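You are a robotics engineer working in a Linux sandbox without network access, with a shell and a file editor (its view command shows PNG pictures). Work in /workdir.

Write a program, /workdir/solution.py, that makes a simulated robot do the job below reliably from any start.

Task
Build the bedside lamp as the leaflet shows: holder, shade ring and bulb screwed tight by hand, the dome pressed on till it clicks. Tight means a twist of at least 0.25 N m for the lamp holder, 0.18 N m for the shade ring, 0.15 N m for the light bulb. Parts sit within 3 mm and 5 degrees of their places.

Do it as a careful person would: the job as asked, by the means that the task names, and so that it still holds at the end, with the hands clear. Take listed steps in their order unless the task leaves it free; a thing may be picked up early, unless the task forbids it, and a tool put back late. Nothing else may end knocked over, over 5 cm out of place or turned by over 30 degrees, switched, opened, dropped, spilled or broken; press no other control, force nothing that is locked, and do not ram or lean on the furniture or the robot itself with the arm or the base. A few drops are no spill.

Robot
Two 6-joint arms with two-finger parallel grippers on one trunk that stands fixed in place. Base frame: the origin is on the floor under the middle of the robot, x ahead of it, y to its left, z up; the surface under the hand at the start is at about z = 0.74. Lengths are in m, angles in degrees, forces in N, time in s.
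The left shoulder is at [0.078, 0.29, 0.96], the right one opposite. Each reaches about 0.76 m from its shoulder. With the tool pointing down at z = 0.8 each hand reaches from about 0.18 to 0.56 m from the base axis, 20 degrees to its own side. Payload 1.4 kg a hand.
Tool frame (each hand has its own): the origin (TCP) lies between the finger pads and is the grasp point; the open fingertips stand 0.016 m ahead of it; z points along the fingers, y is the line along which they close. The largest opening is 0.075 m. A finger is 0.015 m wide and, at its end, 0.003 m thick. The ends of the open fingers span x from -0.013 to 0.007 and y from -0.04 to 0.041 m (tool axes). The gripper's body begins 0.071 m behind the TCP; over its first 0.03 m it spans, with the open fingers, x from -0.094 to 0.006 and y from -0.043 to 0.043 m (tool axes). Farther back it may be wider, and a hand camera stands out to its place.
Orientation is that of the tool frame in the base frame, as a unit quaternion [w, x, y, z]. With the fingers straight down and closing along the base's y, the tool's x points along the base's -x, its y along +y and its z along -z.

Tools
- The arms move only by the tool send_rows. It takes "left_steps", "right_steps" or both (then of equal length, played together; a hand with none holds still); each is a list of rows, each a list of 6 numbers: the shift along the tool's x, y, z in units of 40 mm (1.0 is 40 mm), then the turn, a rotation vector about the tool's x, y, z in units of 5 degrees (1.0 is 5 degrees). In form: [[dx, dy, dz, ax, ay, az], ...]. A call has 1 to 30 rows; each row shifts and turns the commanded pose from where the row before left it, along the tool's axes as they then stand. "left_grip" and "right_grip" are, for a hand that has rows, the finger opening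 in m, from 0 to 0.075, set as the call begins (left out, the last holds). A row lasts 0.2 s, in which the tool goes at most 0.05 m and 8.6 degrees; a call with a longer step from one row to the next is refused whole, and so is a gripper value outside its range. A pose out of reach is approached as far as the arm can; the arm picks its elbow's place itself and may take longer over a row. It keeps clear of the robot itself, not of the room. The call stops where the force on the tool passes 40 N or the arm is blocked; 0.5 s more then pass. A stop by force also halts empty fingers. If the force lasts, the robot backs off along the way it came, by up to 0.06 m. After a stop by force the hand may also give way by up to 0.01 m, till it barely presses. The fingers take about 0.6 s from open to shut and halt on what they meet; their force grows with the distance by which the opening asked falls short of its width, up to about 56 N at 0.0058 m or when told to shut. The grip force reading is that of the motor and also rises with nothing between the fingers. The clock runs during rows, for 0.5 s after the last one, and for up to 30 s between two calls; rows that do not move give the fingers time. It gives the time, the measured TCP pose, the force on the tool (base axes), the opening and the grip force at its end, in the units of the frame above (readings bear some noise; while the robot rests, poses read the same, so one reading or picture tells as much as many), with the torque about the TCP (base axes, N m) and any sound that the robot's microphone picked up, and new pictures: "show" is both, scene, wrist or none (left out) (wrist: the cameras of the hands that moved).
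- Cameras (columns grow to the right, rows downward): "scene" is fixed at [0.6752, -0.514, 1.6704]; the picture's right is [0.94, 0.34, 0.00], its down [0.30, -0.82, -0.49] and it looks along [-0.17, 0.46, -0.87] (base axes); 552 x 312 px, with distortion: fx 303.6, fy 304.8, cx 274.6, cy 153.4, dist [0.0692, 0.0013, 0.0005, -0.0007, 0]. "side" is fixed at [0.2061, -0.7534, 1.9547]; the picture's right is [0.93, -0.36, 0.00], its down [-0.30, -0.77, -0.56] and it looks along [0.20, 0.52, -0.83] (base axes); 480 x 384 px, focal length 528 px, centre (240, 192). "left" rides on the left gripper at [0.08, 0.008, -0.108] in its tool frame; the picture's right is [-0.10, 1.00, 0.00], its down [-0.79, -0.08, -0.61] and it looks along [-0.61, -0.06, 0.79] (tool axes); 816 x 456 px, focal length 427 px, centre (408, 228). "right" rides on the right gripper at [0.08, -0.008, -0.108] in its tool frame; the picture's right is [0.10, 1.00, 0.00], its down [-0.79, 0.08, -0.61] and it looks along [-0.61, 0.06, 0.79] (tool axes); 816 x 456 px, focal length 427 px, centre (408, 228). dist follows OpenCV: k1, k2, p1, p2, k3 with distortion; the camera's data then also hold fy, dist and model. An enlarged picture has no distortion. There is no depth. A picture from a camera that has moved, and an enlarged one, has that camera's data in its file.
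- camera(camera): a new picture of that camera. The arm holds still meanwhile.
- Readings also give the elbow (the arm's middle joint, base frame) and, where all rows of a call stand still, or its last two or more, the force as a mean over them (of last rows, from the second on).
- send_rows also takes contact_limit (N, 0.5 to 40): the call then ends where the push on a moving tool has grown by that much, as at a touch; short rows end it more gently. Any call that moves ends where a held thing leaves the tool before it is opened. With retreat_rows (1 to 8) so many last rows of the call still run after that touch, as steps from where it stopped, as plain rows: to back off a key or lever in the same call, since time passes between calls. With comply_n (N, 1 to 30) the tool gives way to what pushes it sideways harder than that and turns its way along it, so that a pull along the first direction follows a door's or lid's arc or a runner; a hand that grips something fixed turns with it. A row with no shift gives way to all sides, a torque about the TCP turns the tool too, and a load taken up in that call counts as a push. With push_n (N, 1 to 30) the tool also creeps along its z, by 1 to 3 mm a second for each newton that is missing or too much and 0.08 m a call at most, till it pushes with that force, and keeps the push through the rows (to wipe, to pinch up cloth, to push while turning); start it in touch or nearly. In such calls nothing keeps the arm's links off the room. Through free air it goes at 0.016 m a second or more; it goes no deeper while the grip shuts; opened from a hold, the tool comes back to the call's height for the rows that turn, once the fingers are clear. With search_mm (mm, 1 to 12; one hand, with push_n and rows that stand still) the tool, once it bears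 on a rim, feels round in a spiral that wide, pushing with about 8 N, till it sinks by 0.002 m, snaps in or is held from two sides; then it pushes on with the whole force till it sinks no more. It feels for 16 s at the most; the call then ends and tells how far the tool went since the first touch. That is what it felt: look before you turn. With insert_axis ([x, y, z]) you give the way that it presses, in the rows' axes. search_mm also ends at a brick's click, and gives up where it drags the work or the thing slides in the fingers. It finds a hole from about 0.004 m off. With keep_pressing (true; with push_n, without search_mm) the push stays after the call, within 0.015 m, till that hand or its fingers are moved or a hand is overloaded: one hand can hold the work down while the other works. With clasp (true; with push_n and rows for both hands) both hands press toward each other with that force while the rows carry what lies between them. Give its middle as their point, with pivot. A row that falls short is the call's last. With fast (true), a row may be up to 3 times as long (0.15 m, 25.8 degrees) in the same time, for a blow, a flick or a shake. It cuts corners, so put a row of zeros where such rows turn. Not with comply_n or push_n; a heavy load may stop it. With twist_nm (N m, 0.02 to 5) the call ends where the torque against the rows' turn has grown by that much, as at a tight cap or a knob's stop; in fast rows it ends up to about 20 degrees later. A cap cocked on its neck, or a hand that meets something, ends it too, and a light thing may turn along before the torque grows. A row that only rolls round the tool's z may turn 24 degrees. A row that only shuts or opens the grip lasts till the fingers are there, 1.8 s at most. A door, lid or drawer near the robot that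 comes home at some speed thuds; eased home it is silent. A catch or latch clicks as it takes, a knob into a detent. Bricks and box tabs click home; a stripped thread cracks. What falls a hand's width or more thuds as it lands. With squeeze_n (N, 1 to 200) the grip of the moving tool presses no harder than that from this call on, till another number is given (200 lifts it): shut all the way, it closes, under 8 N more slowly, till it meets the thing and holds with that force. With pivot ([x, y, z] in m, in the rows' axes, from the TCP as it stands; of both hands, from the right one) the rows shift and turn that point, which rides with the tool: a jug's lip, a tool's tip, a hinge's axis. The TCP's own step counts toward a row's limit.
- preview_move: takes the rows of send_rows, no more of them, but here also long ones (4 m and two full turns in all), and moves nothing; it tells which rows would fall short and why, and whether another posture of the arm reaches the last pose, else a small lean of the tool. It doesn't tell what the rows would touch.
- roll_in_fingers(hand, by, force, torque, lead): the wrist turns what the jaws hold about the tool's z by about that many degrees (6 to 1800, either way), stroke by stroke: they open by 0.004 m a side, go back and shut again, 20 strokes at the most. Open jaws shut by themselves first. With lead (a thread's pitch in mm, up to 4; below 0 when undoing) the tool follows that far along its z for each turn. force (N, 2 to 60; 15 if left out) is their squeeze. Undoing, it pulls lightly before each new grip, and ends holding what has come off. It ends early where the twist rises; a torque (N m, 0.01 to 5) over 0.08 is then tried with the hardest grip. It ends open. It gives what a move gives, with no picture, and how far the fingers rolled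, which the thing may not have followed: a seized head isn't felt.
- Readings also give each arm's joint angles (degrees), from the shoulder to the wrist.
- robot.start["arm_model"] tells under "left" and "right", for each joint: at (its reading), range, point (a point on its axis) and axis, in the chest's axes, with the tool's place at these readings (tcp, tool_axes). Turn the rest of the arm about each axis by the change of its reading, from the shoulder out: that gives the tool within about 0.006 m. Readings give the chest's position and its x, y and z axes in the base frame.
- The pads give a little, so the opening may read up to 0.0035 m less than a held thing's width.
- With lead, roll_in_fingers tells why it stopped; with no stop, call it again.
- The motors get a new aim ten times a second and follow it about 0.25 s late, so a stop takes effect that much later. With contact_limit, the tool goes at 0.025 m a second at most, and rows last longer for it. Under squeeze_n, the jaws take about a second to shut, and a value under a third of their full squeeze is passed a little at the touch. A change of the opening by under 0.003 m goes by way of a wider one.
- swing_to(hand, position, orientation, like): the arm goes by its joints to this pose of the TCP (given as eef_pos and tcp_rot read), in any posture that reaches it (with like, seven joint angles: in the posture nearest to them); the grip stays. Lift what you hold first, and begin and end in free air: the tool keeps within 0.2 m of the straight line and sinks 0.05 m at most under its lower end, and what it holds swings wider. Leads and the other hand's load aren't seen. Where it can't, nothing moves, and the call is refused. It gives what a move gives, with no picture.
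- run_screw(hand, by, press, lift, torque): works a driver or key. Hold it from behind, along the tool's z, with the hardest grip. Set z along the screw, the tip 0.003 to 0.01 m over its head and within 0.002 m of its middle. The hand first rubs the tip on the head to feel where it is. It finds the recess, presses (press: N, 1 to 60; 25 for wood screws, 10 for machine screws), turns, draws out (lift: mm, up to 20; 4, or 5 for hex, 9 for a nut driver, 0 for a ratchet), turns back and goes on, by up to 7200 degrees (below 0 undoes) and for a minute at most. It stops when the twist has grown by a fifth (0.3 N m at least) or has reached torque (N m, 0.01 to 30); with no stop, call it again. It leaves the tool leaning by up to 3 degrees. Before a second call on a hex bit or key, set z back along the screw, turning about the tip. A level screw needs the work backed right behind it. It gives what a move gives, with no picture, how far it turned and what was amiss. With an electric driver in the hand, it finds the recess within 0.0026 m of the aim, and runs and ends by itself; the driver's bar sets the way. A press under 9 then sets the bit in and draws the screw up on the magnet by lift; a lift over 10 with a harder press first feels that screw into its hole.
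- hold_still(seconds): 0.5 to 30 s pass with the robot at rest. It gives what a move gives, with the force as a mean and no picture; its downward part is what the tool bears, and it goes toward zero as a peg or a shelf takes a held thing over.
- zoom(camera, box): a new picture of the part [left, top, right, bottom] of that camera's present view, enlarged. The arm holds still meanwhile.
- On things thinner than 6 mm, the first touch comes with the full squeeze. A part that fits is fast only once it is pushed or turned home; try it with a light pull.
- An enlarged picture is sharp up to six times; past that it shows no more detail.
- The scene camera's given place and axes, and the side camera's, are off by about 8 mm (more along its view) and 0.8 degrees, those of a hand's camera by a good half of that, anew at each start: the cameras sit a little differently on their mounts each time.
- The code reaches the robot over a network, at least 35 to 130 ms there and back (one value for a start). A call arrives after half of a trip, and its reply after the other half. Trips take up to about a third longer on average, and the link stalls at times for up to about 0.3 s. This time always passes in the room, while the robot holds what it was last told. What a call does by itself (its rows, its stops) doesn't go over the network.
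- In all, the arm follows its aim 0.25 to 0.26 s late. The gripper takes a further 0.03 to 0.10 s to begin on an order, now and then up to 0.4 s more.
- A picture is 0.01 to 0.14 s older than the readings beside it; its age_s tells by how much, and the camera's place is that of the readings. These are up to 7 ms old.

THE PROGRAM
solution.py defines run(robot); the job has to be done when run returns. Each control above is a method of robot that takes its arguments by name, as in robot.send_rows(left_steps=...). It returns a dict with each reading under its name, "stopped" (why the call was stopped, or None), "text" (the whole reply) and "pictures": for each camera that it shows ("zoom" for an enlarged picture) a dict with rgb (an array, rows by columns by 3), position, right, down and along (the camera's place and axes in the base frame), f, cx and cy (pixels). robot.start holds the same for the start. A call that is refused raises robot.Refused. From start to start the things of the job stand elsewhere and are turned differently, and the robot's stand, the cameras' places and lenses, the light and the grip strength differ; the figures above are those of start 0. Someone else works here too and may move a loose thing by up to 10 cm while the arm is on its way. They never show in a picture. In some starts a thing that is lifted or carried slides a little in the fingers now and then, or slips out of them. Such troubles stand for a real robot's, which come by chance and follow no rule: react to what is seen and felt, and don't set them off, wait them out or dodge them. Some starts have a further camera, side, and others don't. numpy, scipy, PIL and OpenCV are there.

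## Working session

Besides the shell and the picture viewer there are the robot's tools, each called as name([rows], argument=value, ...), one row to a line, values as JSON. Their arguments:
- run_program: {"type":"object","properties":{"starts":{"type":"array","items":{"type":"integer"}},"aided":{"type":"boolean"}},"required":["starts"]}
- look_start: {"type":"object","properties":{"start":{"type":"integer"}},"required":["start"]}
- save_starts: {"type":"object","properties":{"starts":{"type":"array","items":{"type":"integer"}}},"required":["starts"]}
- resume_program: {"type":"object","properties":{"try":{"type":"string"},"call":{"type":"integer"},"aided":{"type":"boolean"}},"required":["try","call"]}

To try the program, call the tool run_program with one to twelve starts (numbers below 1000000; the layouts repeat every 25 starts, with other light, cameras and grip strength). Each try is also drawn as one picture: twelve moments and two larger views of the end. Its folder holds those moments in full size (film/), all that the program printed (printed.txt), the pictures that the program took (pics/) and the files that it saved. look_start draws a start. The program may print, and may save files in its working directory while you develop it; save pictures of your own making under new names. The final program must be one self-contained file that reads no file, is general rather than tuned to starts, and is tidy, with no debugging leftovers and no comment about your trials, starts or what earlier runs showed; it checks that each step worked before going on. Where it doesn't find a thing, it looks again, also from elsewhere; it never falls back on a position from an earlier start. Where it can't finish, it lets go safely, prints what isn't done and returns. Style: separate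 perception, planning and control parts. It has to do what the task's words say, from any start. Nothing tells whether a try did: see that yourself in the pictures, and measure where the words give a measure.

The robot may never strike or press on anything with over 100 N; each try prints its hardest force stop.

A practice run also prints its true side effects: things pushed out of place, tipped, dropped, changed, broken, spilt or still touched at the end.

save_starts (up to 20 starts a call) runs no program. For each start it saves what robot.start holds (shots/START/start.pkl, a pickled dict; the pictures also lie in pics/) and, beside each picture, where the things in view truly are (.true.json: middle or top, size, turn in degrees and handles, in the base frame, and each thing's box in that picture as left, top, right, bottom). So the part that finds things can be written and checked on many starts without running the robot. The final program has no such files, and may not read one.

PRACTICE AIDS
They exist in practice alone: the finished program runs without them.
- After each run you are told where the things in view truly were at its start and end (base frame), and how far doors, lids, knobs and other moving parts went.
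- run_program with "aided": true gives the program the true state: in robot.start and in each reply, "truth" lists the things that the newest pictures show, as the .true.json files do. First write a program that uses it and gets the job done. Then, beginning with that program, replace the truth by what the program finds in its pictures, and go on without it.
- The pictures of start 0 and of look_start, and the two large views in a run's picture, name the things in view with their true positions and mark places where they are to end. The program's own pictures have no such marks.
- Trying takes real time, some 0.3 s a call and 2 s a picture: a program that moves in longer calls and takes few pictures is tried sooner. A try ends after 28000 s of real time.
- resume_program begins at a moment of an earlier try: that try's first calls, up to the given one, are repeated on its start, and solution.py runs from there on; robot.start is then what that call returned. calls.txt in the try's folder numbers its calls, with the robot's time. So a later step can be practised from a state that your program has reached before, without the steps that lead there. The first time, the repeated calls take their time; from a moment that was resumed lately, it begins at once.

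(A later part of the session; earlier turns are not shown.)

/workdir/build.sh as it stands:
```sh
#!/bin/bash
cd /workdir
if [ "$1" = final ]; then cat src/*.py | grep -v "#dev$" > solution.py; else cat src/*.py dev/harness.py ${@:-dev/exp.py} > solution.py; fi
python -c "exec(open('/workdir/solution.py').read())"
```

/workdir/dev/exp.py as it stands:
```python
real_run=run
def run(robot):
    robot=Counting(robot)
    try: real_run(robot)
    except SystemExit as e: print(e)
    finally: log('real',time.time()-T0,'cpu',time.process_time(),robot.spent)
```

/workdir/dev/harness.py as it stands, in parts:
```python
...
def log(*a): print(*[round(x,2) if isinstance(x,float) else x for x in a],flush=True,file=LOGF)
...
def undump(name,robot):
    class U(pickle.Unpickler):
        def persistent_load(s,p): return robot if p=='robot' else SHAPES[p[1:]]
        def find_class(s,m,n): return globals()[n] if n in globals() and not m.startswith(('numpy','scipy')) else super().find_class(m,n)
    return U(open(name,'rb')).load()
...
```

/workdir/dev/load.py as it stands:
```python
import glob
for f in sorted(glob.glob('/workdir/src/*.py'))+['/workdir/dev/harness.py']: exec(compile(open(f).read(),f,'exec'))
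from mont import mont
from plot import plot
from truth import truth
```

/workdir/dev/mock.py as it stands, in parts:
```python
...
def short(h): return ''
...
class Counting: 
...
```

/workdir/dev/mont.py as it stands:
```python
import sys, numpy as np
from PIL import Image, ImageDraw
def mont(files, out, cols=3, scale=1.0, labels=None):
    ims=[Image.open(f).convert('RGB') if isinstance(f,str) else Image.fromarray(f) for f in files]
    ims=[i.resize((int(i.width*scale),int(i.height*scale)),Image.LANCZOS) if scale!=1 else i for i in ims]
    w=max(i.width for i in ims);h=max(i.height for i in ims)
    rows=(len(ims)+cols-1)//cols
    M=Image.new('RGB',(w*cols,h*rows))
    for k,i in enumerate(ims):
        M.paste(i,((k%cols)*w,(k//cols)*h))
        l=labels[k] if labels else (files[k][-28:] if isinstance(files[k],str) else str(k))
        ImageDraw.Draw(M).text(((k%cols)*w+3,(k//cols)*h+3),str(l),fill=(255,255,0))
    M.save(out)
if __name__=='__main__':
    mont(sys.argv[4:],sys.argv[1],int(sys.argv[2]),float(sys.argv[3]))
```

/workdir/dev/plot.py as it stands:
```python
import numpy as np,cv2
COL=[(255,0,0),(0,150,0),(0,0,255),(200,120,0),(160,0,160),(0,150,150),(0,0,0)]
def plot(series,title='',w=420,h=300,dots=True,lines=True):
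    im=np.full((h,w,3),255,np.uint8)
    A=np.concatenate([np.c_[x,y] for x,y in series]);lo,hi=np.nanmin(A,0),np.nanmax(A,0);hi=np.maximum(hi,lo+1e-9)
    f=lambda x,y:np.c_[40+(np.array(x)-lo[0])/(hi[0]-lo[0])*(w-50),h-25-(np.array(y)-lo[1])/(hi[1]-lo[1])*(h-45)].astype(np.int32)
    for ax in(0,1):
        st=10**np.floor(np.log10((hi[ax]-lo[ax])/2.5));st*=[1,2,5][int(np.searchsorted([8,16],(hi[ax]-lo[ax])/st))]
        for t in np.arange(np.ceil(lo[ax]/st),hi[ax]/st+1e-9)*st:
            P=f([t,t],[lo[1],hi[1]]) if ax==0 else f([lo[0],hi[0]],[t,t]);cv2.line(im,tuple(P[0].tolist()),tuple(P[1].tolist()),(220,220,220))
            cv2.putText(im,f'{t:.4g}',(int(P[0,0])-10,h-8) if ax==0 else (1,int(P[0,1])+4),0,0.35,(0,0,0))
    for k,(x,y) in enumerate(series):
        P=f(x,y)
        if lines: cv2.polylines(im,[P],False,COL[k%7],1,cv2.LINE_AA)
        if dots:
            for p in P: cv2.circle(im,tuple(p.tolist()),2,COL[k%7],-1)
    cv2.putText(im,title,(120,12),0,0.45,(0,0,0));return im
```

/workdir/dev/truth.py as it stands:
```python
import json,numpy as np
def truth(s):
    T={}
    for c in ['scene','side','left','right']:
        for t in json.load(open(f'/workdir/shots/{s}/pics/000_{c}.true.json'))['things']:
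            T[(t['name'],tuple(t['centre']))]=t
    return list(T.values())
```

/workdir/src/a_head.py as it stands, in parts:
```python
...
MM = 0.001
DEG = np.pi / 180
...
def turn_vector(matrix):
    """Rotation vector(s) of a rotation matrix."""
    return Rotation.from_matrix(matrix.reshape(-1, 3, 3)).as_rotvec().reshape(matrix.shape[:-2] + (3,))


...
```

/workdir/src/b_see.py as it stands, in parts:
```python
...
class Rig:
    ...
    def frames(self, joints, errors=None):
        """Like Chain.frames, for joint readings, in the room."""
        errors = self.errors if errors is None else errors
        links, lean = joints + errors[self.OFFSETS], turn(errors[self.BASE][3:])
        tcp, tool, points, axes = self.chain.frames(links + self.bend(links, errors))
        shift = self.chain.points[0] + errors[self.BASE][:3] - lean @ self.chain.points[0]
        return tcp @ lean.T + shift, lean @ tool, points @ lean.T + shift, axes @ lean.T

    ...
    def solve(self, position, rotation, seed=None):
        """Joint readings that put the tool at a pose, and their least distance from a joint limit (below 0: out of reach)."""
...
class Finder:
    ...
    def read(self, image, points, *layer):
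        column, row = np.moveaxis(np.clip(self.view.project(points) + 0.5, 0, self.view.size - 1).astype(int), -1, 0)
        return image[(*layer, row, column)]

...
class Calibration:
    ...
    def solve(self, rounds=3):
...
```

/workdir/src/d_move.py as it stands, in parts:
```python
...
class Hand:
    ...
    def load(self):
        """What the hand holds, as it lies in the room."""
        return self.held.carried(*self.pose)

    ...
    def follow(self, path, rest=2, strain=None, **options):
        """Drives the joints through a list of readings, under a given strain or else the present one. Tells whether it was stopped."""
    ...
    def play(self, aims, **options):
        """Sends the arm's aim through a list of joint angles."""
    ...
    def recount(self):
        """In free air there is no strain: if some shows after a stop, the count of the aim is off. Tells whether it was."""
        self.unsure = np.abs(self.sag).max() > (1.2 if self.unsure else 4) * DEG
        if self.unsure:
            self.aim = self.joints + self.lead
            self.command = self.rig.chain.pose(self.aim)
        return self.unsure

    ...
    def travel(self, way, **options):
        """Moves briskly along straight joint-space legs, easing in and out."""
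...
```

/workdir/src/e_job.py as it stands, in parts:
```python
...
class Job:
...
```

View /workdir/view/a.png

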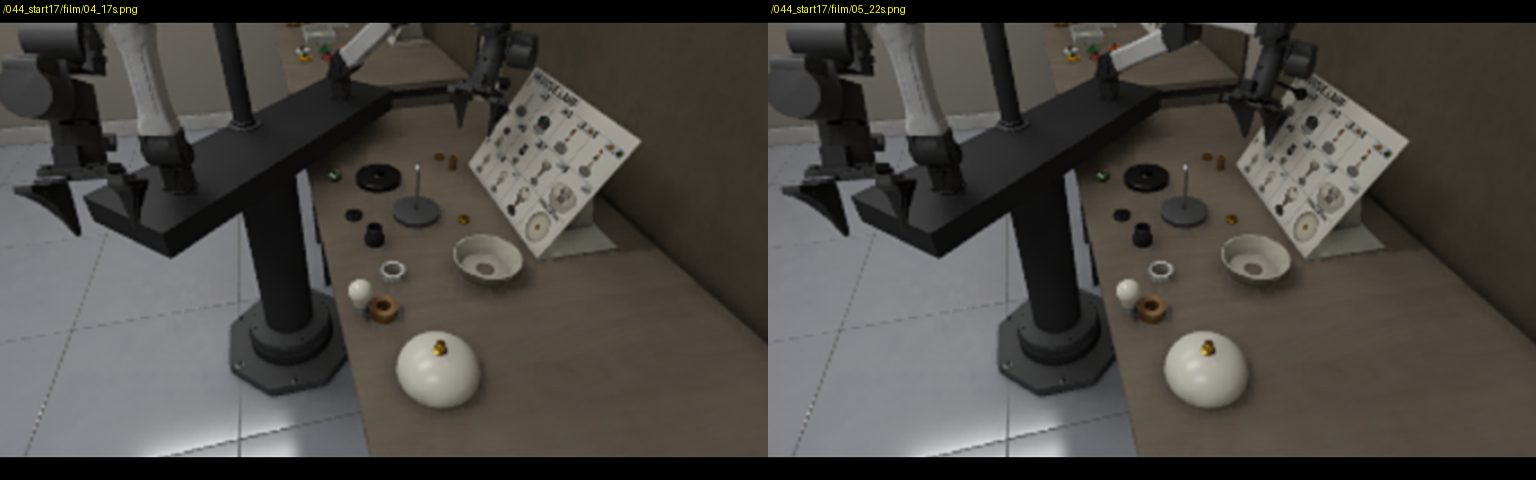

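```bash
cd /workdir && cat > dev/exp_wrist.py <<'E'
def run(robot):
    robot=Counting(robot)
    job=Job(robot)
    old=undump(f'/workdir/runs/043_start17/job1.pkl',None)
    for h,o in zip(job.hands,old.hands):
        h.rig.errors=o.rig.errors.copy();log(h.side,h.rig.errors[:6]/DEG)
        h.travel([np.array([-30,25,75,55,90,0])*DEG],rest=3)
    for h in job.hands:
        for q5,q6s in ((60,(-110,-85,-45,0,60,110)),(90,(110,0,-110)),(120,(-110,-60,0,45,85,110)),(45,(90,0,-90)),(135,(-90,0,90)),(72,(-105,))):
            for q6 in q6s if h.side=='left' or q5 in (60,120) else ():
                q=np.array([-30,25,75,62,q5,q6])*DEG
                h.travel([q],rest=2);h.recount()
                q2=q.copy();q2[3]=85*DEG
                h.follow(np.linspace(q,q2,6)[1:],rest=3,strain=np.zeros(6))
                log(h.side,q5,q6,'q',h.joints/DEG,'sag',h.sag/DEG,short(h)[:150])
                h.follow(np.linspace(h.joints,q,4)[1:],rest=2,strain=np.zeros(6))
E
./build.sh dev/exp_wrist.py
```

```text
(no output)
```

run_program(starts=[17], aided=true)

```text
start 17: the program ran to its end; ended at 303 s after 106 calls; force stops 0; side effects: none; picture: runs/045_start17/film.png
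truly, at the start (base frame, m): lamp foot middle [0.472, 0.025, 0.811], turned -54.0 degrees; foot cover middle [0.309, 0.113, 0.757], turned -48.0 degrees; brass collar middle [0.396, 0.31, 0.745], turned -121.0 degrees; wooden sleeve middle [0.453, 0.277, 0.76], turned 7.0 degrees; green bead middle [0.206, 0.053, 0.752], turned -143.0 degrees; brass collar middle [0.582, 0.062, 0.745], turned 102.0 degrees; dark spacer middle [0.347, -0.062, 0.745], turned -45.0 degrees; lamp shade middle [0.693, -0.076, 0.76], turned -64.0 degrees; lamp holder middle [0.442, -0.119, 0.762], turned -152.0 degrees; shade ring middle [0.533, -0.191, 0.748], turned 49.0 degrees; light bulb middle [0.534, -0.313, 0.778], turned -141.0 degrees; opal dome middle [0.721, -0.361, 0.778], turned -87.0 degrees; bulb stand middle [0.574, -0.296, 0.751], turned -50.0 degrees; leaflet middle [0.699, 0.229, 0.873], turned -46.0 degrees
truly, at the end (base frame, m): lamp foot middle [0.472, 0.025, 0.811], turned -54.0 degrees; foot cover middle [0.309, 0.113, 0.757], turned -48.0 degrees; brass collar middle [0.396, 0.31, 0.745], turned -121.0 degrees; wooden sleeve middle [0.453, 0.277, 0.76], turned 7.0 degrees; green bead middle [0.206, 0.053, 0.752], turned -143.0 degrees; brass collar middle [0.582, 0.062, 0.745], turned 102.0 degrees; dark spacer middle [0.347, -0.062, 0.745], turned -45.0 degrees; lamp shade middle [0.693, -0.076, 0.76], turned -64.0 degrees; lamp holder middle [0.442, -0.119, 0.762], turned -152.0 degrees; shade ring middle [0.533, -0.191, 0.748], turned 49.0 degrees; light bulb middle [0.534, -0.313, 0.778], turned -141.0 degrees; opal dome middle [0.721, -0.361, 0.778], turned -87.0 degrees; leaflet middle [0.699, 0.229, 0.873], turned -46.0 degrees; bulb stand middle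 [0.574, -0.296, 0.751], turned -50.0 degrees
```

```bash
cd /workdir && grep -v CREEP runs/045_start17/log.txt | cut -c1-230
```

```text
left [-0.  -0.3  0.2  6.8  0.   0.3]
right [ 0.3  0.1 -0.2 -3.7 -1.4 -3.7]
left 60 -110 q [ -30.4   25.3   75.3   82.8   60.2 -110.1] sag [ 0.2 -0.2 -0.2  2.1 -0.2  0.1] t 19.3 F [-0.7, 0.0, 0.3] M [0.13, -0.15, 0.0] gap 0.075 
left 60 -85 q [-30.   25.   74.9  83.1  60.2 -85.3] sag [ 0.  -0.   0.1  1.8 -0.1  0.2] t 26.0 F [0.3, 0.5, -2.3] M [0.14, -0.11, 0.01] gap 0.075 
left 60 -45 q [-30.   25.2  74.3  83.1  60.2 -45.1] sag [-0.  -0.1  0.6  1.9 -0.1  0.1] t 33.4 F [1.9, 1.3, -1.4] M [0.06, -0.11, 0.0] gap 0.075 
left 60 0 q [-30.3  25.1  75.1  83.1  60.1  -0.1] sag [ 0.2 -0.1 -0.1  1.8 -0.1  0.1] t 40.9 F [2.2, -0.4, -1.7] M [0.17, -0.12, -0.01] gap 0.075 
left 60 60 q [-30.   25.   75.1  83.1  60.2  60. ] sag [ 0.   0.  -0.   1.8 -0.1  0. ] t 48.9 F [0.1, 0.5, -1.6] M [0.11, -0.07, -0.01] gap 0.075 
left 60 110 q [-29.9  25.3  75.5  82.7  60.3 110.2] sag [-0.  -0.2 -0.4  2.2 -0.2 -0.1] t 56.4 F [-2.7, -2.3, 0.1] M [0.18, -0.17, -0.02] gap 0.075 
left 90 110 q [-30.1  25.3  75.   81.8  90.  109.9] sag [ 0.1 -0.2  0.   3.1 -0.   0.1] t 63.5 F [-3.5, -2.8, -2.7] M [0.14, -0.2, -0.02] gap 0.075 
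left 90 0 q [-29.9  25.   75.4  81.9  89.9   0.3] sag [-0.   0.  -0.3  3.   0.  -0.2] t 73.6 F [-2.2, -0.2, -0.6] M [0.13, -0.18, -0.02] gap 0.075 
left 90 -110 q [ -30.    25.    75.2   82.1   90.6 -109.9] sag [-0.  -0.  -0.1  2.8 -0.5 -0. ] t 83.8 F [3.1, 2.1, 0.3] M [0.1, -0.18, 0.0] gap 0.075 
left 120 -110 q [ -30.    25.2   75.1   81.2  119.9 -109.9] sag [ 0.  -0.1 -0.   3.7  0.  -0. ] t 90.7 F [2.7, 1.7, 0.0] M [0.06, -0.24, -0.03] gap 0.075 
left 120 -60 q [-29.9  25.1  75.   81.3 120.2 -60. ] sag [-0.1 -0.   0.   3.6 -0.1  0. ] t 98.5 F [2.3, 1.2, -0.4] M [0.19, -0.26, 0.01] gap 0.075 
left 120 0 q [-30.   25.4  74.9  81.  120.2  -0. ] sag [ 0.  -0.3  0.1  4.  -0.1  0. ] t 106.4 F [-5.8, -1.4, -2.5] M [0.22, -0.26, -0.03] gap 0.075 
left 120 45 q [-29.9  24.9  75.6  81.  120.2  45.2] sag [-0.   0.1 -0.5  3.9 -0.1 -0.1] t 113.7 F [-3.5, -0.3, -2.0] M [0.17, -0.23, 0.01] gap 0.075 
left 120 85 q [-30.   25.   75.4  81.2 120.2  85.1] sag [-0.  -0.  -0.3  3.7 -0.1 -0. ] t 121.0 F [2.0, 1.3, 0.1] M [0.16, -0.19, -0.05] gap 0.075 
left 120 110 q [-30.2  25.   74.9  81.2 120.  110.2] sag [ 0.1 -0.   0.   3.7  0.  -0.1] t 127.8 F [1.2, 1.2, -1.1] M [0.16, -0.24, -0.01] gap 0.075 
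left 45 90 q [-30.2  25.   75.3  83.8  45.4  89.8] sag [ 0.1  0.  -0.2  1.1 -0.3  0.1] t 136.5 F [2.1, 2.0, -0.3] M [0.09, -0.05, 0.0] gap 0.075 
left 45 0 q [-29.9  25.2  74.9  83.7  45.5   0.1] sag [-0.1 -0.1  0.1  1.2 -0.4 -0. ] t 145.8 F [2.1, 1.3, 0.9] M [0.06, -0.11, -0.03] gap 0.075 
left 45 -90 q [-30.   25.2  74.8  83.8  45.2 -90.2] sag [ 0.  -0.1  0.1  1.1 -0.1  0.1] t 155.0 F [0.2, -0.7, -1.6] M [0.13, -0.08, -0.01] gap 0.075 
left 135 -90 q [-29.9  25.4  74.9  80.3 135.5 -90. ] sag [-0.  -0.3  0.1  4.6 -0.4 -0. ] t 164.3 F [-2.6, 1.0, -1.8] M [0.13, -0.29, 0.01] gap 0.075 
left 135 0 q [-29.9  25.3  74.9  80.3 135.5   0. ] sag [-0.1 -0.2  0.   4.6 -0.4 -0. ] t 173.6 F [-2.9, 0.3, -1.3] M [0.15, -0.27, -0.03] gap 0.075 
left 135 90 q [-30.1  25.   74.7  80.5 135.4  90.2] sag [ 0.1 -0.   0.2  4.4 -0.3 -0.1] t 183.0 F [1.4, 2.1, -1.7] M [0.17, -0.29, -0.03] gap 0.075 
left 72 -105 q [ -30.1   25.2   75.4   82.4   72.3 -104.9] sag [ 0.1 -0.1 -0.3  2.5 -0.3 -0. ] t 197.1 F [-2.1, -1.4, -2.6] M [0.13, -0.11, -0.03] gap 0.075 
right 60 -110 q [ -30.2   25.6   74.9   85.2   60.1 -109.7] sag [ 0.1 -0.5  0.  -0.1 -0.1 -0.2] t 207.2 F [0.7, -0.3, 1.3] M [-0.01, -0.04, 0.03] gap 0.0751 
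right 60 -85 q [-29.8  25.6  74.8  85.4  59.6 -84.6] sag [-0.1 -0.6  0.1 -0.3  0.3 -0.3] t 214.1 F [-4.2, 1.6, -1.0] M [-0.05, -0.03, 0.04] gap 0.0751 
right 60 -45 q [-30.   25.9  74.8  85.1  60.  -44.7] sag [ 0.  -0.9  0.1 -0.1  0.  -0.2] t 222.1 F [1.1, -0.4, 1.2] M [0.01, -0.03, 0.02] gap 0.0751 
right 60 0 q [-29.8  24.8  75.1  85.2  60.    0.3] sag [-0.1  0.1 -0.1 -0.1  0.  -0.2] t 229.8 F [3.3, -2.1, 0.5] M [0.04, -0.02, 0.01] gap 0.0751 
right 60 60 q [-30.1  25.7  75.   85.   60.1  60.2] sag [ 0.1 -0.6  0.   0.  -0.  -0.1] t 237.9 F [-1.1, 0.9, -0.2] M [0.04, -0.03, -0.02] gap 0.0751 
right 60 110 q [-29.8  25.4  74.8  85.2  60.1 110.2] sag [-0.1 -0.3  0.1 -0.1 -0.  -0.1] t 245.9 F [-1.5, 1.8, -1.4] M [0.04, -0.05, 0.01] gap 0.0751 
right 120 -110 q [ -30.1   25.3   75.6   84.8  119.7 -110.2] sag [ 0.  -0.2 -0.5  0.1  0.2  0.1] t 262.0 F [0.8, 0.5, 1.3] M [0.0, -0.07, -0.02] gap 0.0751 
right 120 -60 q [-29.8  25.2  75.1  85.5 119.7 -59.6] sag [-0.1 -0.1 -0.1 -0.4  0.2 -0.3] t 269.9 F [2.3, -1.4, 1.4] M [0.02, -0.06, 0.0] gap 0.0751 
right 120 0 q [-30.1  25.6  74.9  85.1 119.7   0.2] sag [ 0.  -0.5  0.1 -0.   0.2 -0.1] t 278.3 F [-0.7, -0.4, 0.0] M [0.05, -0.02, 0.01] gap 0.0751 
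right 120 45 q [-30.   25.4  75.1  85.  119.6  45.2] sag [-0.  -0.3 -0.   0.   0.3 -0.1] t 286.0 F [0.0, 1.1, 1.1] M [0.04, -0.02, -0.01] gap 0.0751 
right 120 85 q [-30.1  25.5  74.9  85.6 119.8  85.2] sag [ 0.  -0.4  0.1 -0.5  0.1 -0.1] t 293.8 F [-3.3, 1.3, -1.9] M [0.05, -0.04, 0.0] gap 0.0751 
right 120 110 q [-29.8  25.3  74.9  85.  120.  110.3] sag [-0.1 -0.2  0.1  0.   0.  -0.2] t 300.7 F [-2.9, 1.4, -0.4] M [0.01, -0.05, 0.01] gap 0.0751 
```

```bash
cd /workdir && cat > dev/exp_wrist.py <<'E'
def run(robot):
    robot=Counting(robot)
    job=Job(robot)
    old=undump(f'/workdir/runs/043_start17/job1.pkl',None)
    for h,o in zip(job.hands,old.hands):
        h.rig.errors=o.rig.errors.copy();log(h.side,h.rig.errors[:6]/DEG)
        h.travel([np.array([-30,25,75,55,90,0])*DEG],rest=3)
    for h in job.hands:
        for q2,q3,q5,q6 in ((49,50,60,-105),(49,50,120,105),(49,50,90,0),(25,75,60,-105),(25,45,60,-105)) if h.side=='left' else ((49,50,60,-105),(49,50,120,105)):
            q=np.array([-30,q2,q3,62,q5,q6])*DEG
            h.follow(np.linspace(h.joints,q,25)[1:],rest=3,strain=np.zeros(6))
            log(h.side,'q',h.joints/DEG,'sag',h.sag/DEG,short(h)[:150])
            for q4 in (70,76,81,86):
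                q2=q.copy();q2[3]=q4*DEG
                h.play(np.linspace(h.aim,q2+h.lead*[1,1,1,0,1,1]+np.eye(6)[3]*h.band,4)[[1,2,3,3,3]]);h.lead[3]=h.band[3]
                log('    ',q4,'q',h.joints/DEG,'sag',h.sag/DEG,short(h)[:150])
            h.follow(np.linspace(h.joints,q,4)[1:],rest=2,strain=np.zeros(6))
E
./build.sh dev/exp_wrist.py
```

```text
(no output)
```

run_program(starts=[17], aided=true)

```text
start 17: the program ran to its end; ended at 123 s after 46 calls; force stops 0; side effects: none; picture: runs/046_start17/film.png
truly, at the start (base frame, m): lamp foot middle [0.472, 0.025, 0.811], turned -54.0 degrees; foot cover middle [0.309, 0.113, 0.757], turned -48.0 degrees; brass collar middle [0.396, 0.31, 0.745], turned -121.0 degrees; wooden sleeve middle [0.453, 0.277, 0.76], turned 7.0 degrees; green bead middle [0.206, 0.053, 0.752], turned -143.0 degrees; brass collar middle [0.582, 0.062, 0.745], turned 102.0 degrees; dark spacer middle [0.347, -0.062, 0.745], turned -45.0 degrees; lamp shade middle [0.693, -0.076, 0.76], turned -64.0 degrees; lamp holder middle [0.442, -0.119, 0.762], turned -152.0 degrees; shade ring middle [0.533, -0.191, 0.748], turned 49.0 degrees; light bulb middle [0.534, -0.313, 0.778], turned -141.0 degrees; opal dome middle [0.721, -0.361, 0.778], turned -87.0 degrees; bulb stand middle [0.574, -0.296, 0.751], turned -50.0 degrees; leaflet middle [0.699, 0.229, 0.873], turned -46.0 degrees
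truly, at the end (base frame, m): lamp foot middle [0.472, 0.025, 0.811], turned -54.0 degrees; foot cover middle [0.309, 0.113, 0.757], turned -48.0 degrees; brass collar middle [0.396, 0.31, 0.745], turned -121.0 degrees; wooden sleeve middle [0.453, 0.277, 0.76], turned 7.0 degrees; green bead middle [0.206, 0.053, 0.752], turned -143.0 degrees; brass collar middle [0.582, 0.062, 0.745], turned 102.0 degrees; dark spacer middle [0.347, -0.062, 0.745], turned -45.0 degrees; lamp shade middle [0.693, -0.076, 0.76], turned -64.0 degrees; lamp holder middle [0.442, -0.119, 0.762], turned -152.0 degrees; shade ring middle [0.533, -0.191, 0.748], turned 49.0 degrees; light bulb middle [0.534, -0.313, 0.778], turned -141.0 degrees; opal dome middle [0.721, -0.361, 0.778], turned -87.0 degrees; bulb stand middle [0.574, -0.296, 0.751], turned -50.0 degrees
```

```bash
cd /workdir && grep -v CREEP runs/046_start17/log.txt | cut -c1-230
```

```text
left [-0.  -0.3  0.2  6.8  0.   0.3]
right [ 0.3  0.1 -0.2 -3.7 -1.4 -3.7]
left q [ -29.7   49.5   49.3   62.6   60.  -105.1] sag [-0.2 -0.5  0.6 -0.5 -0.   0.1] t 17.2 F [-3.1, -2.3, -0.3] M [0.05, -0.01, 0.03] gap 0.075 
     70 q [ -29.8   49.6   49.2   70.1   60.2 -105.1] sag [-0.2 -0.6  0.8 -0.1 -0.2  0.1] t 18.8 F [-1.8, -0.5, 0.9] M [0.03, 0.02, 0.03] gap 0.075 
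     76 q [ -29.8   49.6   49.2   76.1   60.  -105.2] sag [-0.2 -0.6  0.8 -0.1 -0.   0.2] t 20.3 F [-0.2, 0.5, 0.3] M [0.06, 0.02, 0.06] gap 0.075 
     81 q [ -29.8   49.7   49.4   77.8   60.1 -105.2] sag [-0.2 -0.7  0.6  3.2 -0.1  0.2] t 22.0 F [0.0, -0.4, -0.1] M [0.14, -0.17, 0.03] gap 0.075 
     86 q [ -29.8   49.7   49.3   78.1   60.2 -105.2] sag [-0.2 -0.7  0.7  7.9 -0.2  0.2] t 23.6 F [-0.8, -0.6, -1.0] M [0.28, -0.4, 0.06] gap 0.075 
left q [-29.7  49.2  49.9  62.7 119.7 105.2] sag [-0.2 -0.1  0.1 -0.6  0.2 -0.1] t 37.1 F [-5.8, -4.2, -1.5] M [-0.03, -0.02, -0.05] gap 0.075 
     70 q [-29.7  49.4  49.4  69.8 119.9 105.1] sag [-0.3 -0.4  0.6  0.2  0.1 -0.1] t 38.7 F [1.6, 0.7, 1.1] M [-0.04, -0.02, -0.02] gap 0.075 
     76 q [-29.8  49.5  49.7  75.7 120.  105.1] sag [-0.2 -0.5  0.3  0.3  0.  -0.1] t 40.3 F [2.7, 1.6, 1.0] M [-0.02, -0.04, 0.01] gap 0.075 
     81 q [-29.8  49.5  49.7  76.2 120.1 105.2] sag [-0.2 -0.5  0.3  4.8 -0.1 -0.2] t 41.8 F [1.0, 0.7, 0.0] M [0.08, -0.26, -0.03] gap 0.075 
     86 q [-29.7  49.4  49.8  76.4 120.2 105.3] sag [-0.3 -0.4  0.2  9.6 -0.2 -0.3] t 43.4 F [-1.4, -0.8, -1.7] M [0.21, -0.53, -0.03] gap 0.075 
left q [-30.2  49.   49.3  63.2  90.    0.2] sag [ 0.1  0.   0.6 -1.1  0.  -0.1] t 51.6 F [4.8, 2.7, 1.0] M [0.01, 0.05, 0.04] gap 0.075 
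     70 q [-30.2  48.9  49.5  70.4  89.9   0.1] sag [ 0.2  0.1  0.5 -0.4  0.1 -0.1] t 53.1 F [0.7, 0.7, -0.8] M [0.05, 0.0, 0.0] gap 0.075 
     76 q [-30.2  48.8  49.5  76.7  89.9  -0.1] sag [ 0.2  0.2  0.5 -0.7  0.1  0.1] t 54.7 F [0.4, 0.5, -1.6] M [0.03, 0.01, 0.0] gap 0.075 
     81 q [-30.2  48.8  49.6  77.2  89.9  -0.2] sag [0.2 0.2 0.4 3.8 0.1 0.2] t 56.3 F [-2.2, -2.0, -3.0] M [0.2, -0.23, 0.02] gap 0.075 
     86 q [-30.3  48.9  49.5  77.6  89.9  -0.3] sag [0.3 0.1 0.5 8.4 0.1 0.3] t 57.9 F [2.9, 1.3, -0.4] M [0.28, -0.42, 0.01] gap 0.075 
left q [ -30.4   25.2   74.9   61.9   60.2 -104.7] sag [ 0.2 -0.1  0.   0.1 -0.1 -0.2] t 65.8 F [3.5, 2.5, 1.3] M [-0.01, 0.06, 0.05] gap 0.075 
     70 q [ -30.3   25.1   75.    70.4   60.  -105.2] sag [ 0.3 -0.1 -0.  -0.4 -0.   0.2] t 67.4 F [2.8, 1.5, 0.7] M [0.04, -0.03, 0.05] gap 0.075 
     76 q [ -30.4   25.    75.2   76.4   60.  -105.4] sag [ 0.4 -0.  -0.2 -0.4  0.   0.4] t 69.0 F [3.4, 1.5, 0.9] M [0.05, 0.08, 0.03] gap 0.075 
     81 q [ -30.2   25.    75.3   81.1   60.1 -105.3] sag [ 0.2  0.  -0.3 -0.1 -0.1  0.3] t 70.6 F [2.4, 2.7, 1.3] M [0.05, -0.05, 0.0] gap 0.075 
     86 q [ -30.2   24.8   75.6   83.2   60.  -105.3] sag [ 0.2  0.2 -0.6  2.8 -0.   0.3] t 72.2 F [3.3, 3.0, 0.7] M [0.13, -0.16, 0.01] gap 0.075 
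left q [ -30.    23.6   43.3   61.5   59.9 -104.5] sag [ 0.   1.3  1.6  0.5  0.  -0.5] t 80.1 F [-3.9, -2.4, -3.6] M [-0.04, -0.06, -0.03] gap 0.075 
     70 q [ -30.    24.    43.9   69.9   60.  -104.6] sag [ 0.   1.   1.1  0.1 -0.  -0.4] t 81.7 F [2.0, 1.0, 2.3] M [0.01, -0.02, 0.02] gap 0.075 
     76 q [ -30.    23.9   44.5   76.4   60.2 -104.7] sag [ 0.   1.1  0.5 -0.4 -0.2 -0.3] t 83.3 F [-1.8, -1.1, -2.4] M [0.03, -0.06, -0.06] gap 0.075 
     81 q [ -30.    24.    44.4   81.3   60.2 -104.8] sag [ 0.   1.   0.6 -0.3 -0.2 -0.2] t 84.8 F [-0.6, 0.5, -0.9] M [0.01, -0.02, -0.01] gap 0.075 
     86 q [ -30.    24.1   44.4   81.8   60.3 -104.9] sag [ 0.   0.9  0.6  4.2 -0.3 -0.1] t 86.4 F [1.8, 1.5, 1.0] M [0.12, -0.28, -0.03] gap 0.075 
right q [ -29.9   49.4   49.6   62.6   60.1 -104.9] sag [-0.  -0.3  0.4 -0.5 -0.1 -0.1] t 94.4 F [-4.2, 3.2, -0.8] M [-0.07, -0.01, -0.07] gap 0.0751 
     70 q [ -29.9   49.3   49.8   69.9   59.9 -104.8] sag [-0.1 -0.3  0.2  0.1  0.1 -0.2] t 96.0 F [-2.0, 1.7, -0.9] M [-0.05, 0.01, -0.03] gap 0.0751 
     76 q [ -29.9   49.3   49.8   75.9   59.9 -104.8] sag [-0.1 -0.3  0.2  0.1  0.1 -0.2] t 97.5 F [-2.1, 1.0, -0.1] M [-0.02, -0.03, -0.03] gap 0.0751 
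     81 q [ -29.9   49.3   49.8   81.4   59.8 -105.1] sag [-0.1 -0.3  0.2 -0.4  0.2  0.1] t 99.1 F [-1.4, 1.7, -0.7] M [-0.03, 0.02, -0.03] gap 0.0751 
     86 q [ -29.8   49.3   49.8   86.1   59.7 -105. ] sag [-0.2 -0.3  0.2 -0.1  0.3  0. ] t 100.7 F [-3.0, 2.0, -0.5] M [-0.02, -0.03, 0.0] gap 0.0751 
right q [-29.8  49.1  50.6  61.4 119.9 105.1] sag [-0.1 -0.  -0.6  0.5  0.1 -0.1] t 114.7 F [3.0, -1.9, 1.0] M [0.05, 0.02, 0.05] gap 0.0751 
     70 q [-29.8  49.1  50.5  70.2 119.9 105.3] sag [-0.2 -0.1 -0.5 -0.2  0.1 -0.3] t 116.3 F [3.0, -0.6, -1.1] M [0.01, -0.05, 0.01] gap 0.0751 
     76 q [-29.8  49.1  50.5  76.  119.9 105.4] sag [-0.2 -0.1 -0.5 -0.   0.1 -0.4] t 117.9 F [2.7, -1.4, 0.6] M [0.02, -0.07, 0.01] gap 0.0751 
     81 q [-29.8  49.2  50.3  81.5 119.9 105.4] sag [-0.2 -0.2 -0.3 -0.5  0.1 -0.4] t 119.4 F [0.4, 0.1, -0.7] M [0.02, -0.06, 0.0] gap 0.0751 
     86 q [-29.8  48.9  50.7  85.9 119.9 105.5] sag [-0.2  0.1 -0.7  0.1  0.1 -0.5] t 121.0 F [4.9, -2.7, 0.3] M [0.01, -0.04, -0.01] gap 0.0751 
```

```bash
cd /workdir && export OMP_NUM_THREADS=1 && cat > /tmp/t.py <<'E'
exec(open('/workdir/dev/load.py').read())
import glob
for f in sorted(glob.glob('/workdir/runs/04[1-3]_start*/job1.pkl')):
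    try: job=undump(f,None)
    except Exception as e: print(f,e);continue
    for h in job.hands:
        e=h.rig.errors
        q=np.array([30,35,75,45,90,0])*DEG
        a=h.rig.frames(q);b=h.rig.chain.frames(q)
        print(f[14:26],h.side[0],'off',e[:6]/DEG,'flex',e[12:18]/DEG,'base',e[18:21]*1000,e[21:24]/DEG,'tcp err',(a[0]-b[0])*1000,turn_vector(a[1]@b[1].T)/DEG)
E
python /tmp/t.py
```

```text
041_start11/ l off [-0.1  0.2  0.4  0.7  0.6 -0.4] flex [0.  1.1 0.4 3.  4.7 0. ] base [-5.5 -1.4 -0.6] [ 0. -1.  0.] tcp err [-9.6  4.3 -2.4] [ 1.6  0.4 -0. ]
041_start11/ r off [-0.2 -0.1  0.1  2.  -0.6  0.1] flex [ 0.   1.   0.1  3.3  4.8 -0. ] base [-0.2 -1.  -4.5] [ 0.2 -1.1 -0. ] tcp err [-8.7 -5.7 -1.3] [-0.6  1.5 -0.1]
041_start13/ l off [ 0.7  0.3 -0.   0.3  2.6 -1. ] flex [ 0.   1.2 -0.1  2.8  4.7 -0. ] base [15.7 -6.7 -2.3] [-0.  -1.3 -0. ] tcp err [15.2 -3.4  0.3] [ 3.  -1.6 -0.5]
041_start13/ r off [ 0.2  0.1  0.  -1.4 -0.7 -0.8] flex [ 0.   1.2  0.4  3.9  4.5 -0. ] base [11.  -5.8  1.9] [ 0.4 -0.4  0. ] tcp err [12.5 -1.2  1.2] [ 0.8 -0.5  1.3]
041_start17/ l off [-0.  -0.3  0.1  6.9 -0.   0.2] flex [ 0.   0.8  0.2  3.1  4.7 -0. ] base [21.4  5.2 -9.1] [-0.  -0.3  0. ] tcp err [ -4.5  20.  -13.5] [3.5 5.9 0.2]
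041_start17/ r off [ 0.3  0.2  0.2 -3.9 -1.3 -3.6] flex [ 0.   1.1 -0.1  2.1  4.5  0. ] base [-13.5   0.7   2.5] [ 0.1 -0.6  0. ] tcp err [-3.  11.1  5.8] [ 1.2 -3.5  4.2]
041_start24/ l off [ 0.5  0.3  0.2 -0.5  0.8  2. ] flex [0.  1.2 0.2 3.  4.8 0. ] base [-2.3 -2.6 -2.5] [-0.1 -1.3 -0. ] tcp err [-4.3 -5.1 -0.6] [ 0.2 -0.5  1.7]
041_start24/ r off [0.3 0.2 0.7 4.2 1.9 0.4] flex [0.  1.3 1.1 3.8 4.  0. ] base [17.9 -1.9 -3.1] [ 0.2 -1.1  0. ] tcp err [ -0.9 -16.4  -9.3] [-4.2  3.4 -0.9]
041_start4/j l off [ 0.1  0.3 -0.1 -1.8 -0.4 -1. ] flex [ 0.   1.2  0.3  2.9  4.6 -0. ] base [-18.8   9.2   0.6] [-0.2 -0.8 -0. ] tcp err [-14.1   5.5   2.2] [-0.5 -1.5 -1.1]
041_start4/j r off [ 0.4  0.1 -0.   3.4  0.4  3.7] flex [0.  1.2 0.4 3.9 4.5 0. ] base [ 2.9  5.9 -4.3] [ 0.3 -0.9  0. ] tcp err [-12.9   1.9  -6.1] [-1.   3.4 -3.2]
041_start5/j l off [ 0.8  0.2 -0.1 -0.8  2.7  2.2] flex [ 0.   1.2  0.   2.8  4.8 -0. ] base [-8.1 -2.8 -2.8] [-0.1 -1.1 -0. ] tcp err [-6.3 -4.7  1.1] [ 1.1 -1.9  2.3]
041_start5/j r off [0.6 0.2 0.5 3.6 2.  1.9] flex [ 0.   1.3  0.7  4.2  4.7 -0. ] base [11.7 -1.9 -4.8] [ 0.1 -1.3  0. ] tcp err [ -5.3 -11.3  -8.5] [-3.5  2.6 -1.9]
041_start9/j l off [ 0.1  0.1 -0.1  1.4 -0.1  5.1] flex [ 0.   1.   0.2  3.6  4.6 -0. ] base [ 2.9 -0.8 -3.7] [-0.  -0.9 -0. ] tcp err [-5.5 -1.9 -3.2] [-0.9  2.1  4.5]
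041_start9/j r off [ 0.   0.6  0.3  0.9  0.4 -3.1] flex [0.  1.3 0.3 3.6 4.8 0. ] base [ 3.4 -2.9  0.4] [ 0.  -1.2  0. ] tcp err [-1.1 -9.3 -3.6] [-2.7  0.4  2.6]
042_start11/ l off [-0.   0.2  0.5  0.5  0.6 -0.4] flex [0.  1.  0.4 2.9 4.5 0. ] base [-5.1 -1.3  0.2] [ 0.1 -0.9  0. ] tcp err [-8.9  3.8 -2.5] [ 1.6  0.4 -0. ]
042_start11/ r off [-0.1  0.2  0.5  1.  -0.2  0.2] flex [ 0.   1.   0.4  3.8  4.6 -0. ] base [-2.  -1.  -0.7] [ 0.3 -0.9 -0. ] tcp err [-9.  -5.2 -2.7] [-0.7  1.4 -0.2]
042_start12/ l off [-0.3 -0.1  0.2  5.7 -0.6  1.8] flex [ 0.   0.9  0.4  3.4  4.5 -0. ] base [20.4  6.4 -6.1] [ 0.3 -0.5  0. ] tcp err [ -2.3  19.2 -12.6] [2.4 5.7 1.8]
042_start12/ r off [ 0.1 -0.1 -0.2  2.5  0.6 -1. ] flex [0.  1.5 0.8 3.2 4.4 0. ] base [ 5.4  5.7 -2.7] [ 0.2 -0.6  0. ] tcp err [-3.4 -1.5 -4.4] [-2.2  1.7  0.7]
042_start14/ l off [ 0.   0.4 -0.1 -3.8 -0.3 -0.7] flex [0.  1.5 0.  2.8 4.8 0. ] base [-2.6 -5.7 -0.2] [-0.2 -1.1 -0. ] tcp err [  9.3 -13.1   4.2] [-1.5 -3.3 -0.8]
042_start14/ r off [-0.4  0.3 -0.1  0.3 -1.3  1.6] flex [0.  1.2 0.1 3.4 4.3 0. ] base [13.8 -6.9 -3.5] [ 0.  -1.3 -0. ] tcp err [11.2 -6.8 -0.9] [ 1.   0.7 -1.3]
042_start15/ l off [-0.2  0.3  0.7  0.6  1.   1.2] flex [ 0.   1.   0.5  3.1  4.9 -0. ] base [ 9.9 -2.3 -0.8] [-0.1 -1.2  0. ] tcp err [ 5.3  4.3 -2.4] [1.4 0.5 1.7]
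042_start15/ r off [-0.1  0.3 -0.1 -4.2 -2.  -4.1] flex [ 0.   1.3 -0.2  2.3  4.4 -0. ] base [-8.8 -1.5  0.1] [-0.1 -1.2 -0. ] tcp err [5.  8.  6.9] [ 1.5 -4.1  4.5]
042_start16/ l off [-0.5  0.3  0.1 -3.8 -2.   1.2] flex [0.  1.1 0.3 3.  5.2 0. ] base [-5.8 11.   2.6] [ 0.  -0.9  0. ] tcp err [4.4 2.3 5.2] [-3.3 -1.9  0.6]
042_start16/ r off [-0.1  0.3  0.  -2.1 -1.4 -0.6] flex [0.  1.3 0.1 3.1 4.2 0. ] base [2.3 3.5 0.8] [-0.  -0.8 -0. ] tcp err [7.  9.4 1.8] [ 1.4 -1.2  1.1]
042_start17/ l off [ 0.1 -0.3  0.3  6.6  0.2  0.3] flex [ 0.   0.8  0.4  3.2  4.7 -0. ] base [22.   5.1 -8.5] [-0.1 -0.4 -0. ] tcp err [ -4.2  20.  -13.6] [3.6 5.8 0.3]
042_start17/ r off [ 0.4  0.2 -0.1 -3.6 -1.4 -3.5] flex [ 0.   1.2 -0.2  2.3  4.6  0. ] base [-13.1   0.4   0.6] [ 0.  -0.8  0. ] tcp err [-2.9 11.8  5.8] [ 1.2 -3.5  4.2]
042_start20/ l off [-0.1 -0.2  0.2  1.9  1.2  1.5] flex [0.  1.  0.2 3.4 4.6 0. ] base [ 0.  -1.2 -4.2] [-0.2 -0.7  0. ] tcp err [-6.6  6.5 -3.1] [1.4 1.2 1.9]
042_start20/ r off [-0.2  0.  -0.1 -0.9 -2.8 -0.4] flex [ 0.   1.1  0.4  3.4  4.6 -0. ] base [-5.5 -4.7 -1.6] [-0.1 -0.8 -0. ] tcp err [-6.3  1.4  0.4] [2.  0.3 1.3]
042_start21/ l off [-0.1  0.2  0.3  1.5  0.4 -1.7] flex [0.  1.  0.1 3.3 4.7 0. ] base [ 1.9 -2.3 -2.6] [-0.1 -0.9  0. ] tcp err [-4.3  4.9 -4.2] [ 2.2  0.8 -1.3]
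042_start21/ r off [-0.   0.4 -0.2 -4.5 -0.6 -2.2] flex [ 0.   1.5  0.1  3.4  4.5 -0. ] base [-23.1   0.9   5. ] [ 0.3 -0.6 -0. ] tcp err [-7.8  9.3  8.2] [ 1.6 -3.8  2.2]
042_start24/ l off [ 0.3  0.4  0.2 -0.5  0.7  2. ] flex [0.  1.3 0.1 2.8 4.6 0. ] base [-2.4 -2.9 -1.8] [-0.  -1.4 -0. ] tcp err [-3.8 -4.7 -0.7] [ 0.2 -0.5  1.8]
042_start24/ r off [0.1 0.1 0.3 4.7 1.7 0.3] flex [ 0.   1.2  0.6  4.   4.4 -0. ] base [18.1 -1.9 -6. ] [ 0.1 -0.9  0. ] tcp err [  0.  -16.7 -10.6] [-4.1  3.5 -0.8]
042_start4/j l off [-0.   0.1  0.  -1.7 -0.5 -1. ] flex [ 0.   1.2 -0.1  3.2  4.6 -0. ] base [-18.8   9.2   0. ] [-0.1 -0.7  0. ] tcp err [-14.    5.8   2.5] [-0.5 -1.5 -1.1]
042_start4/j r off [0.3 0.2 0.1 3.3 0.4 3.6] flex [0.  1.3 0.5 3.9 4.6 0. ] base [ 2.6  6.  -3.6] [ 0.3 -1.   0. ] tcp err [-12.9   1.3  -6.2] [-1.   3.4 -3.2]
042_start9/j l off [ 0.   0.   0.1  1.3 -0.1  5. ] flex [0.  0.9 0.3 3.5 4.6 0. ] base [ 2.9 -1.8 -2.9] [-0.  -0.9 -0. ] tcp err [-5.2 -2.1 -2.5] [-0.9  2.   4.5]
042_start9/j r off [-0.1  0.8  0.7  0.5  0.6 -3.1] flex [0.  1.1 0.2 3.9 4.2 0. ] base [ 3.  -1.6  2.4] [ 0.  -1.2 -0. ] tcp err [-1.  -9.2 -3.8] [-2.9  0.3  2.5]
043_start15/ l off [-0.2  0.6  0.4  0.6  0.9  1.2] flex [0.  1.5 0.9 2.5 5.7 0. ] base [ 9.  -2.3 -0.4] [-0.1 -1.6  0. ] tcp err [ 5.   4.5 -3.1] [1.5 0.5 1.8]
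043_start15/ r off [-0.2  0.4  0.3 -4.8 -2.  -4.2] flex [ 0.   1.3  0.1  2.9  4.3 -0. ] base [-9.1 -1.6  3.1] [-0.1 -1.1 -0. ] tcp err [4.7 7.2 6.7] [ 1.5 -4.   4.5]
043_start17/ l off [-0.  -0.3  0.2  6.8  0.   0.3] flex [ 0.   1.1  0.6  3.2  4.6 -0. ] base [20.7  5.4 -7.4] [ 0.1 -0.6  0. ] tcp err [ -5.7  20.7 -12.5] [3.7 5.9 0.4]
043_start17/ r off [ 0.3  0.1 -0.2 -3.7 -1.4 -3.7] flex [ 0.   1.1 -0.   2.9  4.9  0. ] base [-15.    0.5   0.6] [ 0.1 -0.7  0. ] tcp err [-3.7 11.2  6. ] [ 1.3 -3.6  4.2]
043_start23/ l off [-0.   0.3  0.2 -1.4  0.8 -1.2] flex [0.  1.4 0.2 2.7 4.1 0. ] base [-3.   2.1  1.4] [-0.2 -0.9  0. ] tcp err [1.3 3.4 1. ] [ 0.9 -1.5 -0.8]
043_start23/ r off [-0.1  0.1 -0.   0.6 -0.8  2.7] flex [0.  1.1 0.3 3.2 4.3 0. ] base [5.9 1.  0.7] [ 0.  -0.5 -0. ] tcp err [ 0.7  2.5 -1.6] [ 1.   1.7 -2.2]
043_start40/ l off [-0.3  0.4  0.7  0.5  0.9  1.3] flex [0.  1.3 0.5 2.9 4.6 0. ] base [-10.9   2.6  -1. ] [-0.1 -1.6  0. ] tcp err [-15.    9.7  -2.6] [1.4 0.4 1.8]
043_start40/ r off [-0.1  0.3  0.1 -4.5 -1.9 -4.1] flex [ 0.   1.3  0.1  2.9  4.3 -0. ] base [-28.6   3.8   1.8] [-0.1 -1.1 -0. ] tcp err [-15.   13.2   6.7] [ 1.4 -4.1  4.4]
```

```bash
cd /workdir && export OMP_NUM_THREADS=1 && cat > /tmp/t.py <<'E'
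exec(open('/workdir/dev/load.py').read())
job=undump(f'/workdir/runs/043_start17/job1.pkl',None)
h=job.hands[0]
D=np.array([[-29.8,49.7,49.4,77.8,60.1,-105.2],[-29.8,49.5,49.7,76.2,120.1,105.2],[-30.2,48.8,49.6,77.2,89.9,-0.2],[-30.2,24.8,75.6,83.2,60,-105.3],[-30,24.1,44.4,81.8,60.3,-104.9],[-30,25.4,74.9,81,120.2,0],[-29.9,25.2,74.9,83.7,45.5,0],[-29.9,25.3,74.9,80.3,135.5,0],[5.4,48.7,50.7,76.1,60.4,-103.3],[5.5,50.9,46.1,75,61.2,-110.1],
 [44.1,45.6,46.7,82.8,119.4,98.9]])*DEG
for shift in ((0,0,0),(2,-7,0)):
    tcp,tool=h.rig.frames(D)[:2]
    q,ok=h.rig.chain.solve(tcp+np.array(shift)*MM,tool,D);print(q/DEG)
E
python /tmp/t.py
```

```text
[[ -29.2   57.7   35.9   89.7   60.  -104.2]
 [ -29.2   57.9   35.5   89.1  119.7  106.2]
 [ -29.6   56.9   36.    89.4   89.7    0.7]
 [ -29.5   29.2   70.4   90.2   59.8 -104.2]
 [ -29.4   29.1   38.2   89.5   60.5 -103.8]
 [ -29.3   30.    69.2   88.9  119.7    1.1]
 [ -29.2   29.5   69.7   90.4   45.5    1.3]
 [ -29.2   30.    69.1   88.5  134.9    1.3]
 [   4.6   56.6   37.5   88.6   60.7 -103.9]
 [   4.7   60.4   29.5   89.3   61.5 -110.7]
 [  42.    48.8   42.7   89.4  119.8   96.9]]
[[ -28.4   56.5   38.1   88.2   60.  -103.2]
 [ -28.4   57.4   36.5   89.1  119.7  107.2]
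 [ -28.8   56.    37.7   88.5   89.6    1.6]
 [ -28.4   28.6   71.3   89.3   59.7 -103. ]
 [ -28.3   28.1   40.    88.2   60.9 -102.6]
 [ -28.3   29.8   69.6   89.3  119.5    2.3]
 [ -28.2   28.7   70.8   89.    45.3    2.7]
 [ -28.2   30.    69.3   89.4  134.7    2.7]
 [   5.4   57.7   35.4   89.1   60.7 -103. ]
 [   5.5   62.2   26.1   90.5   61.5 -109.8]
 [  42.5   51.9   37.    92.2  119.8   97.4]]
```

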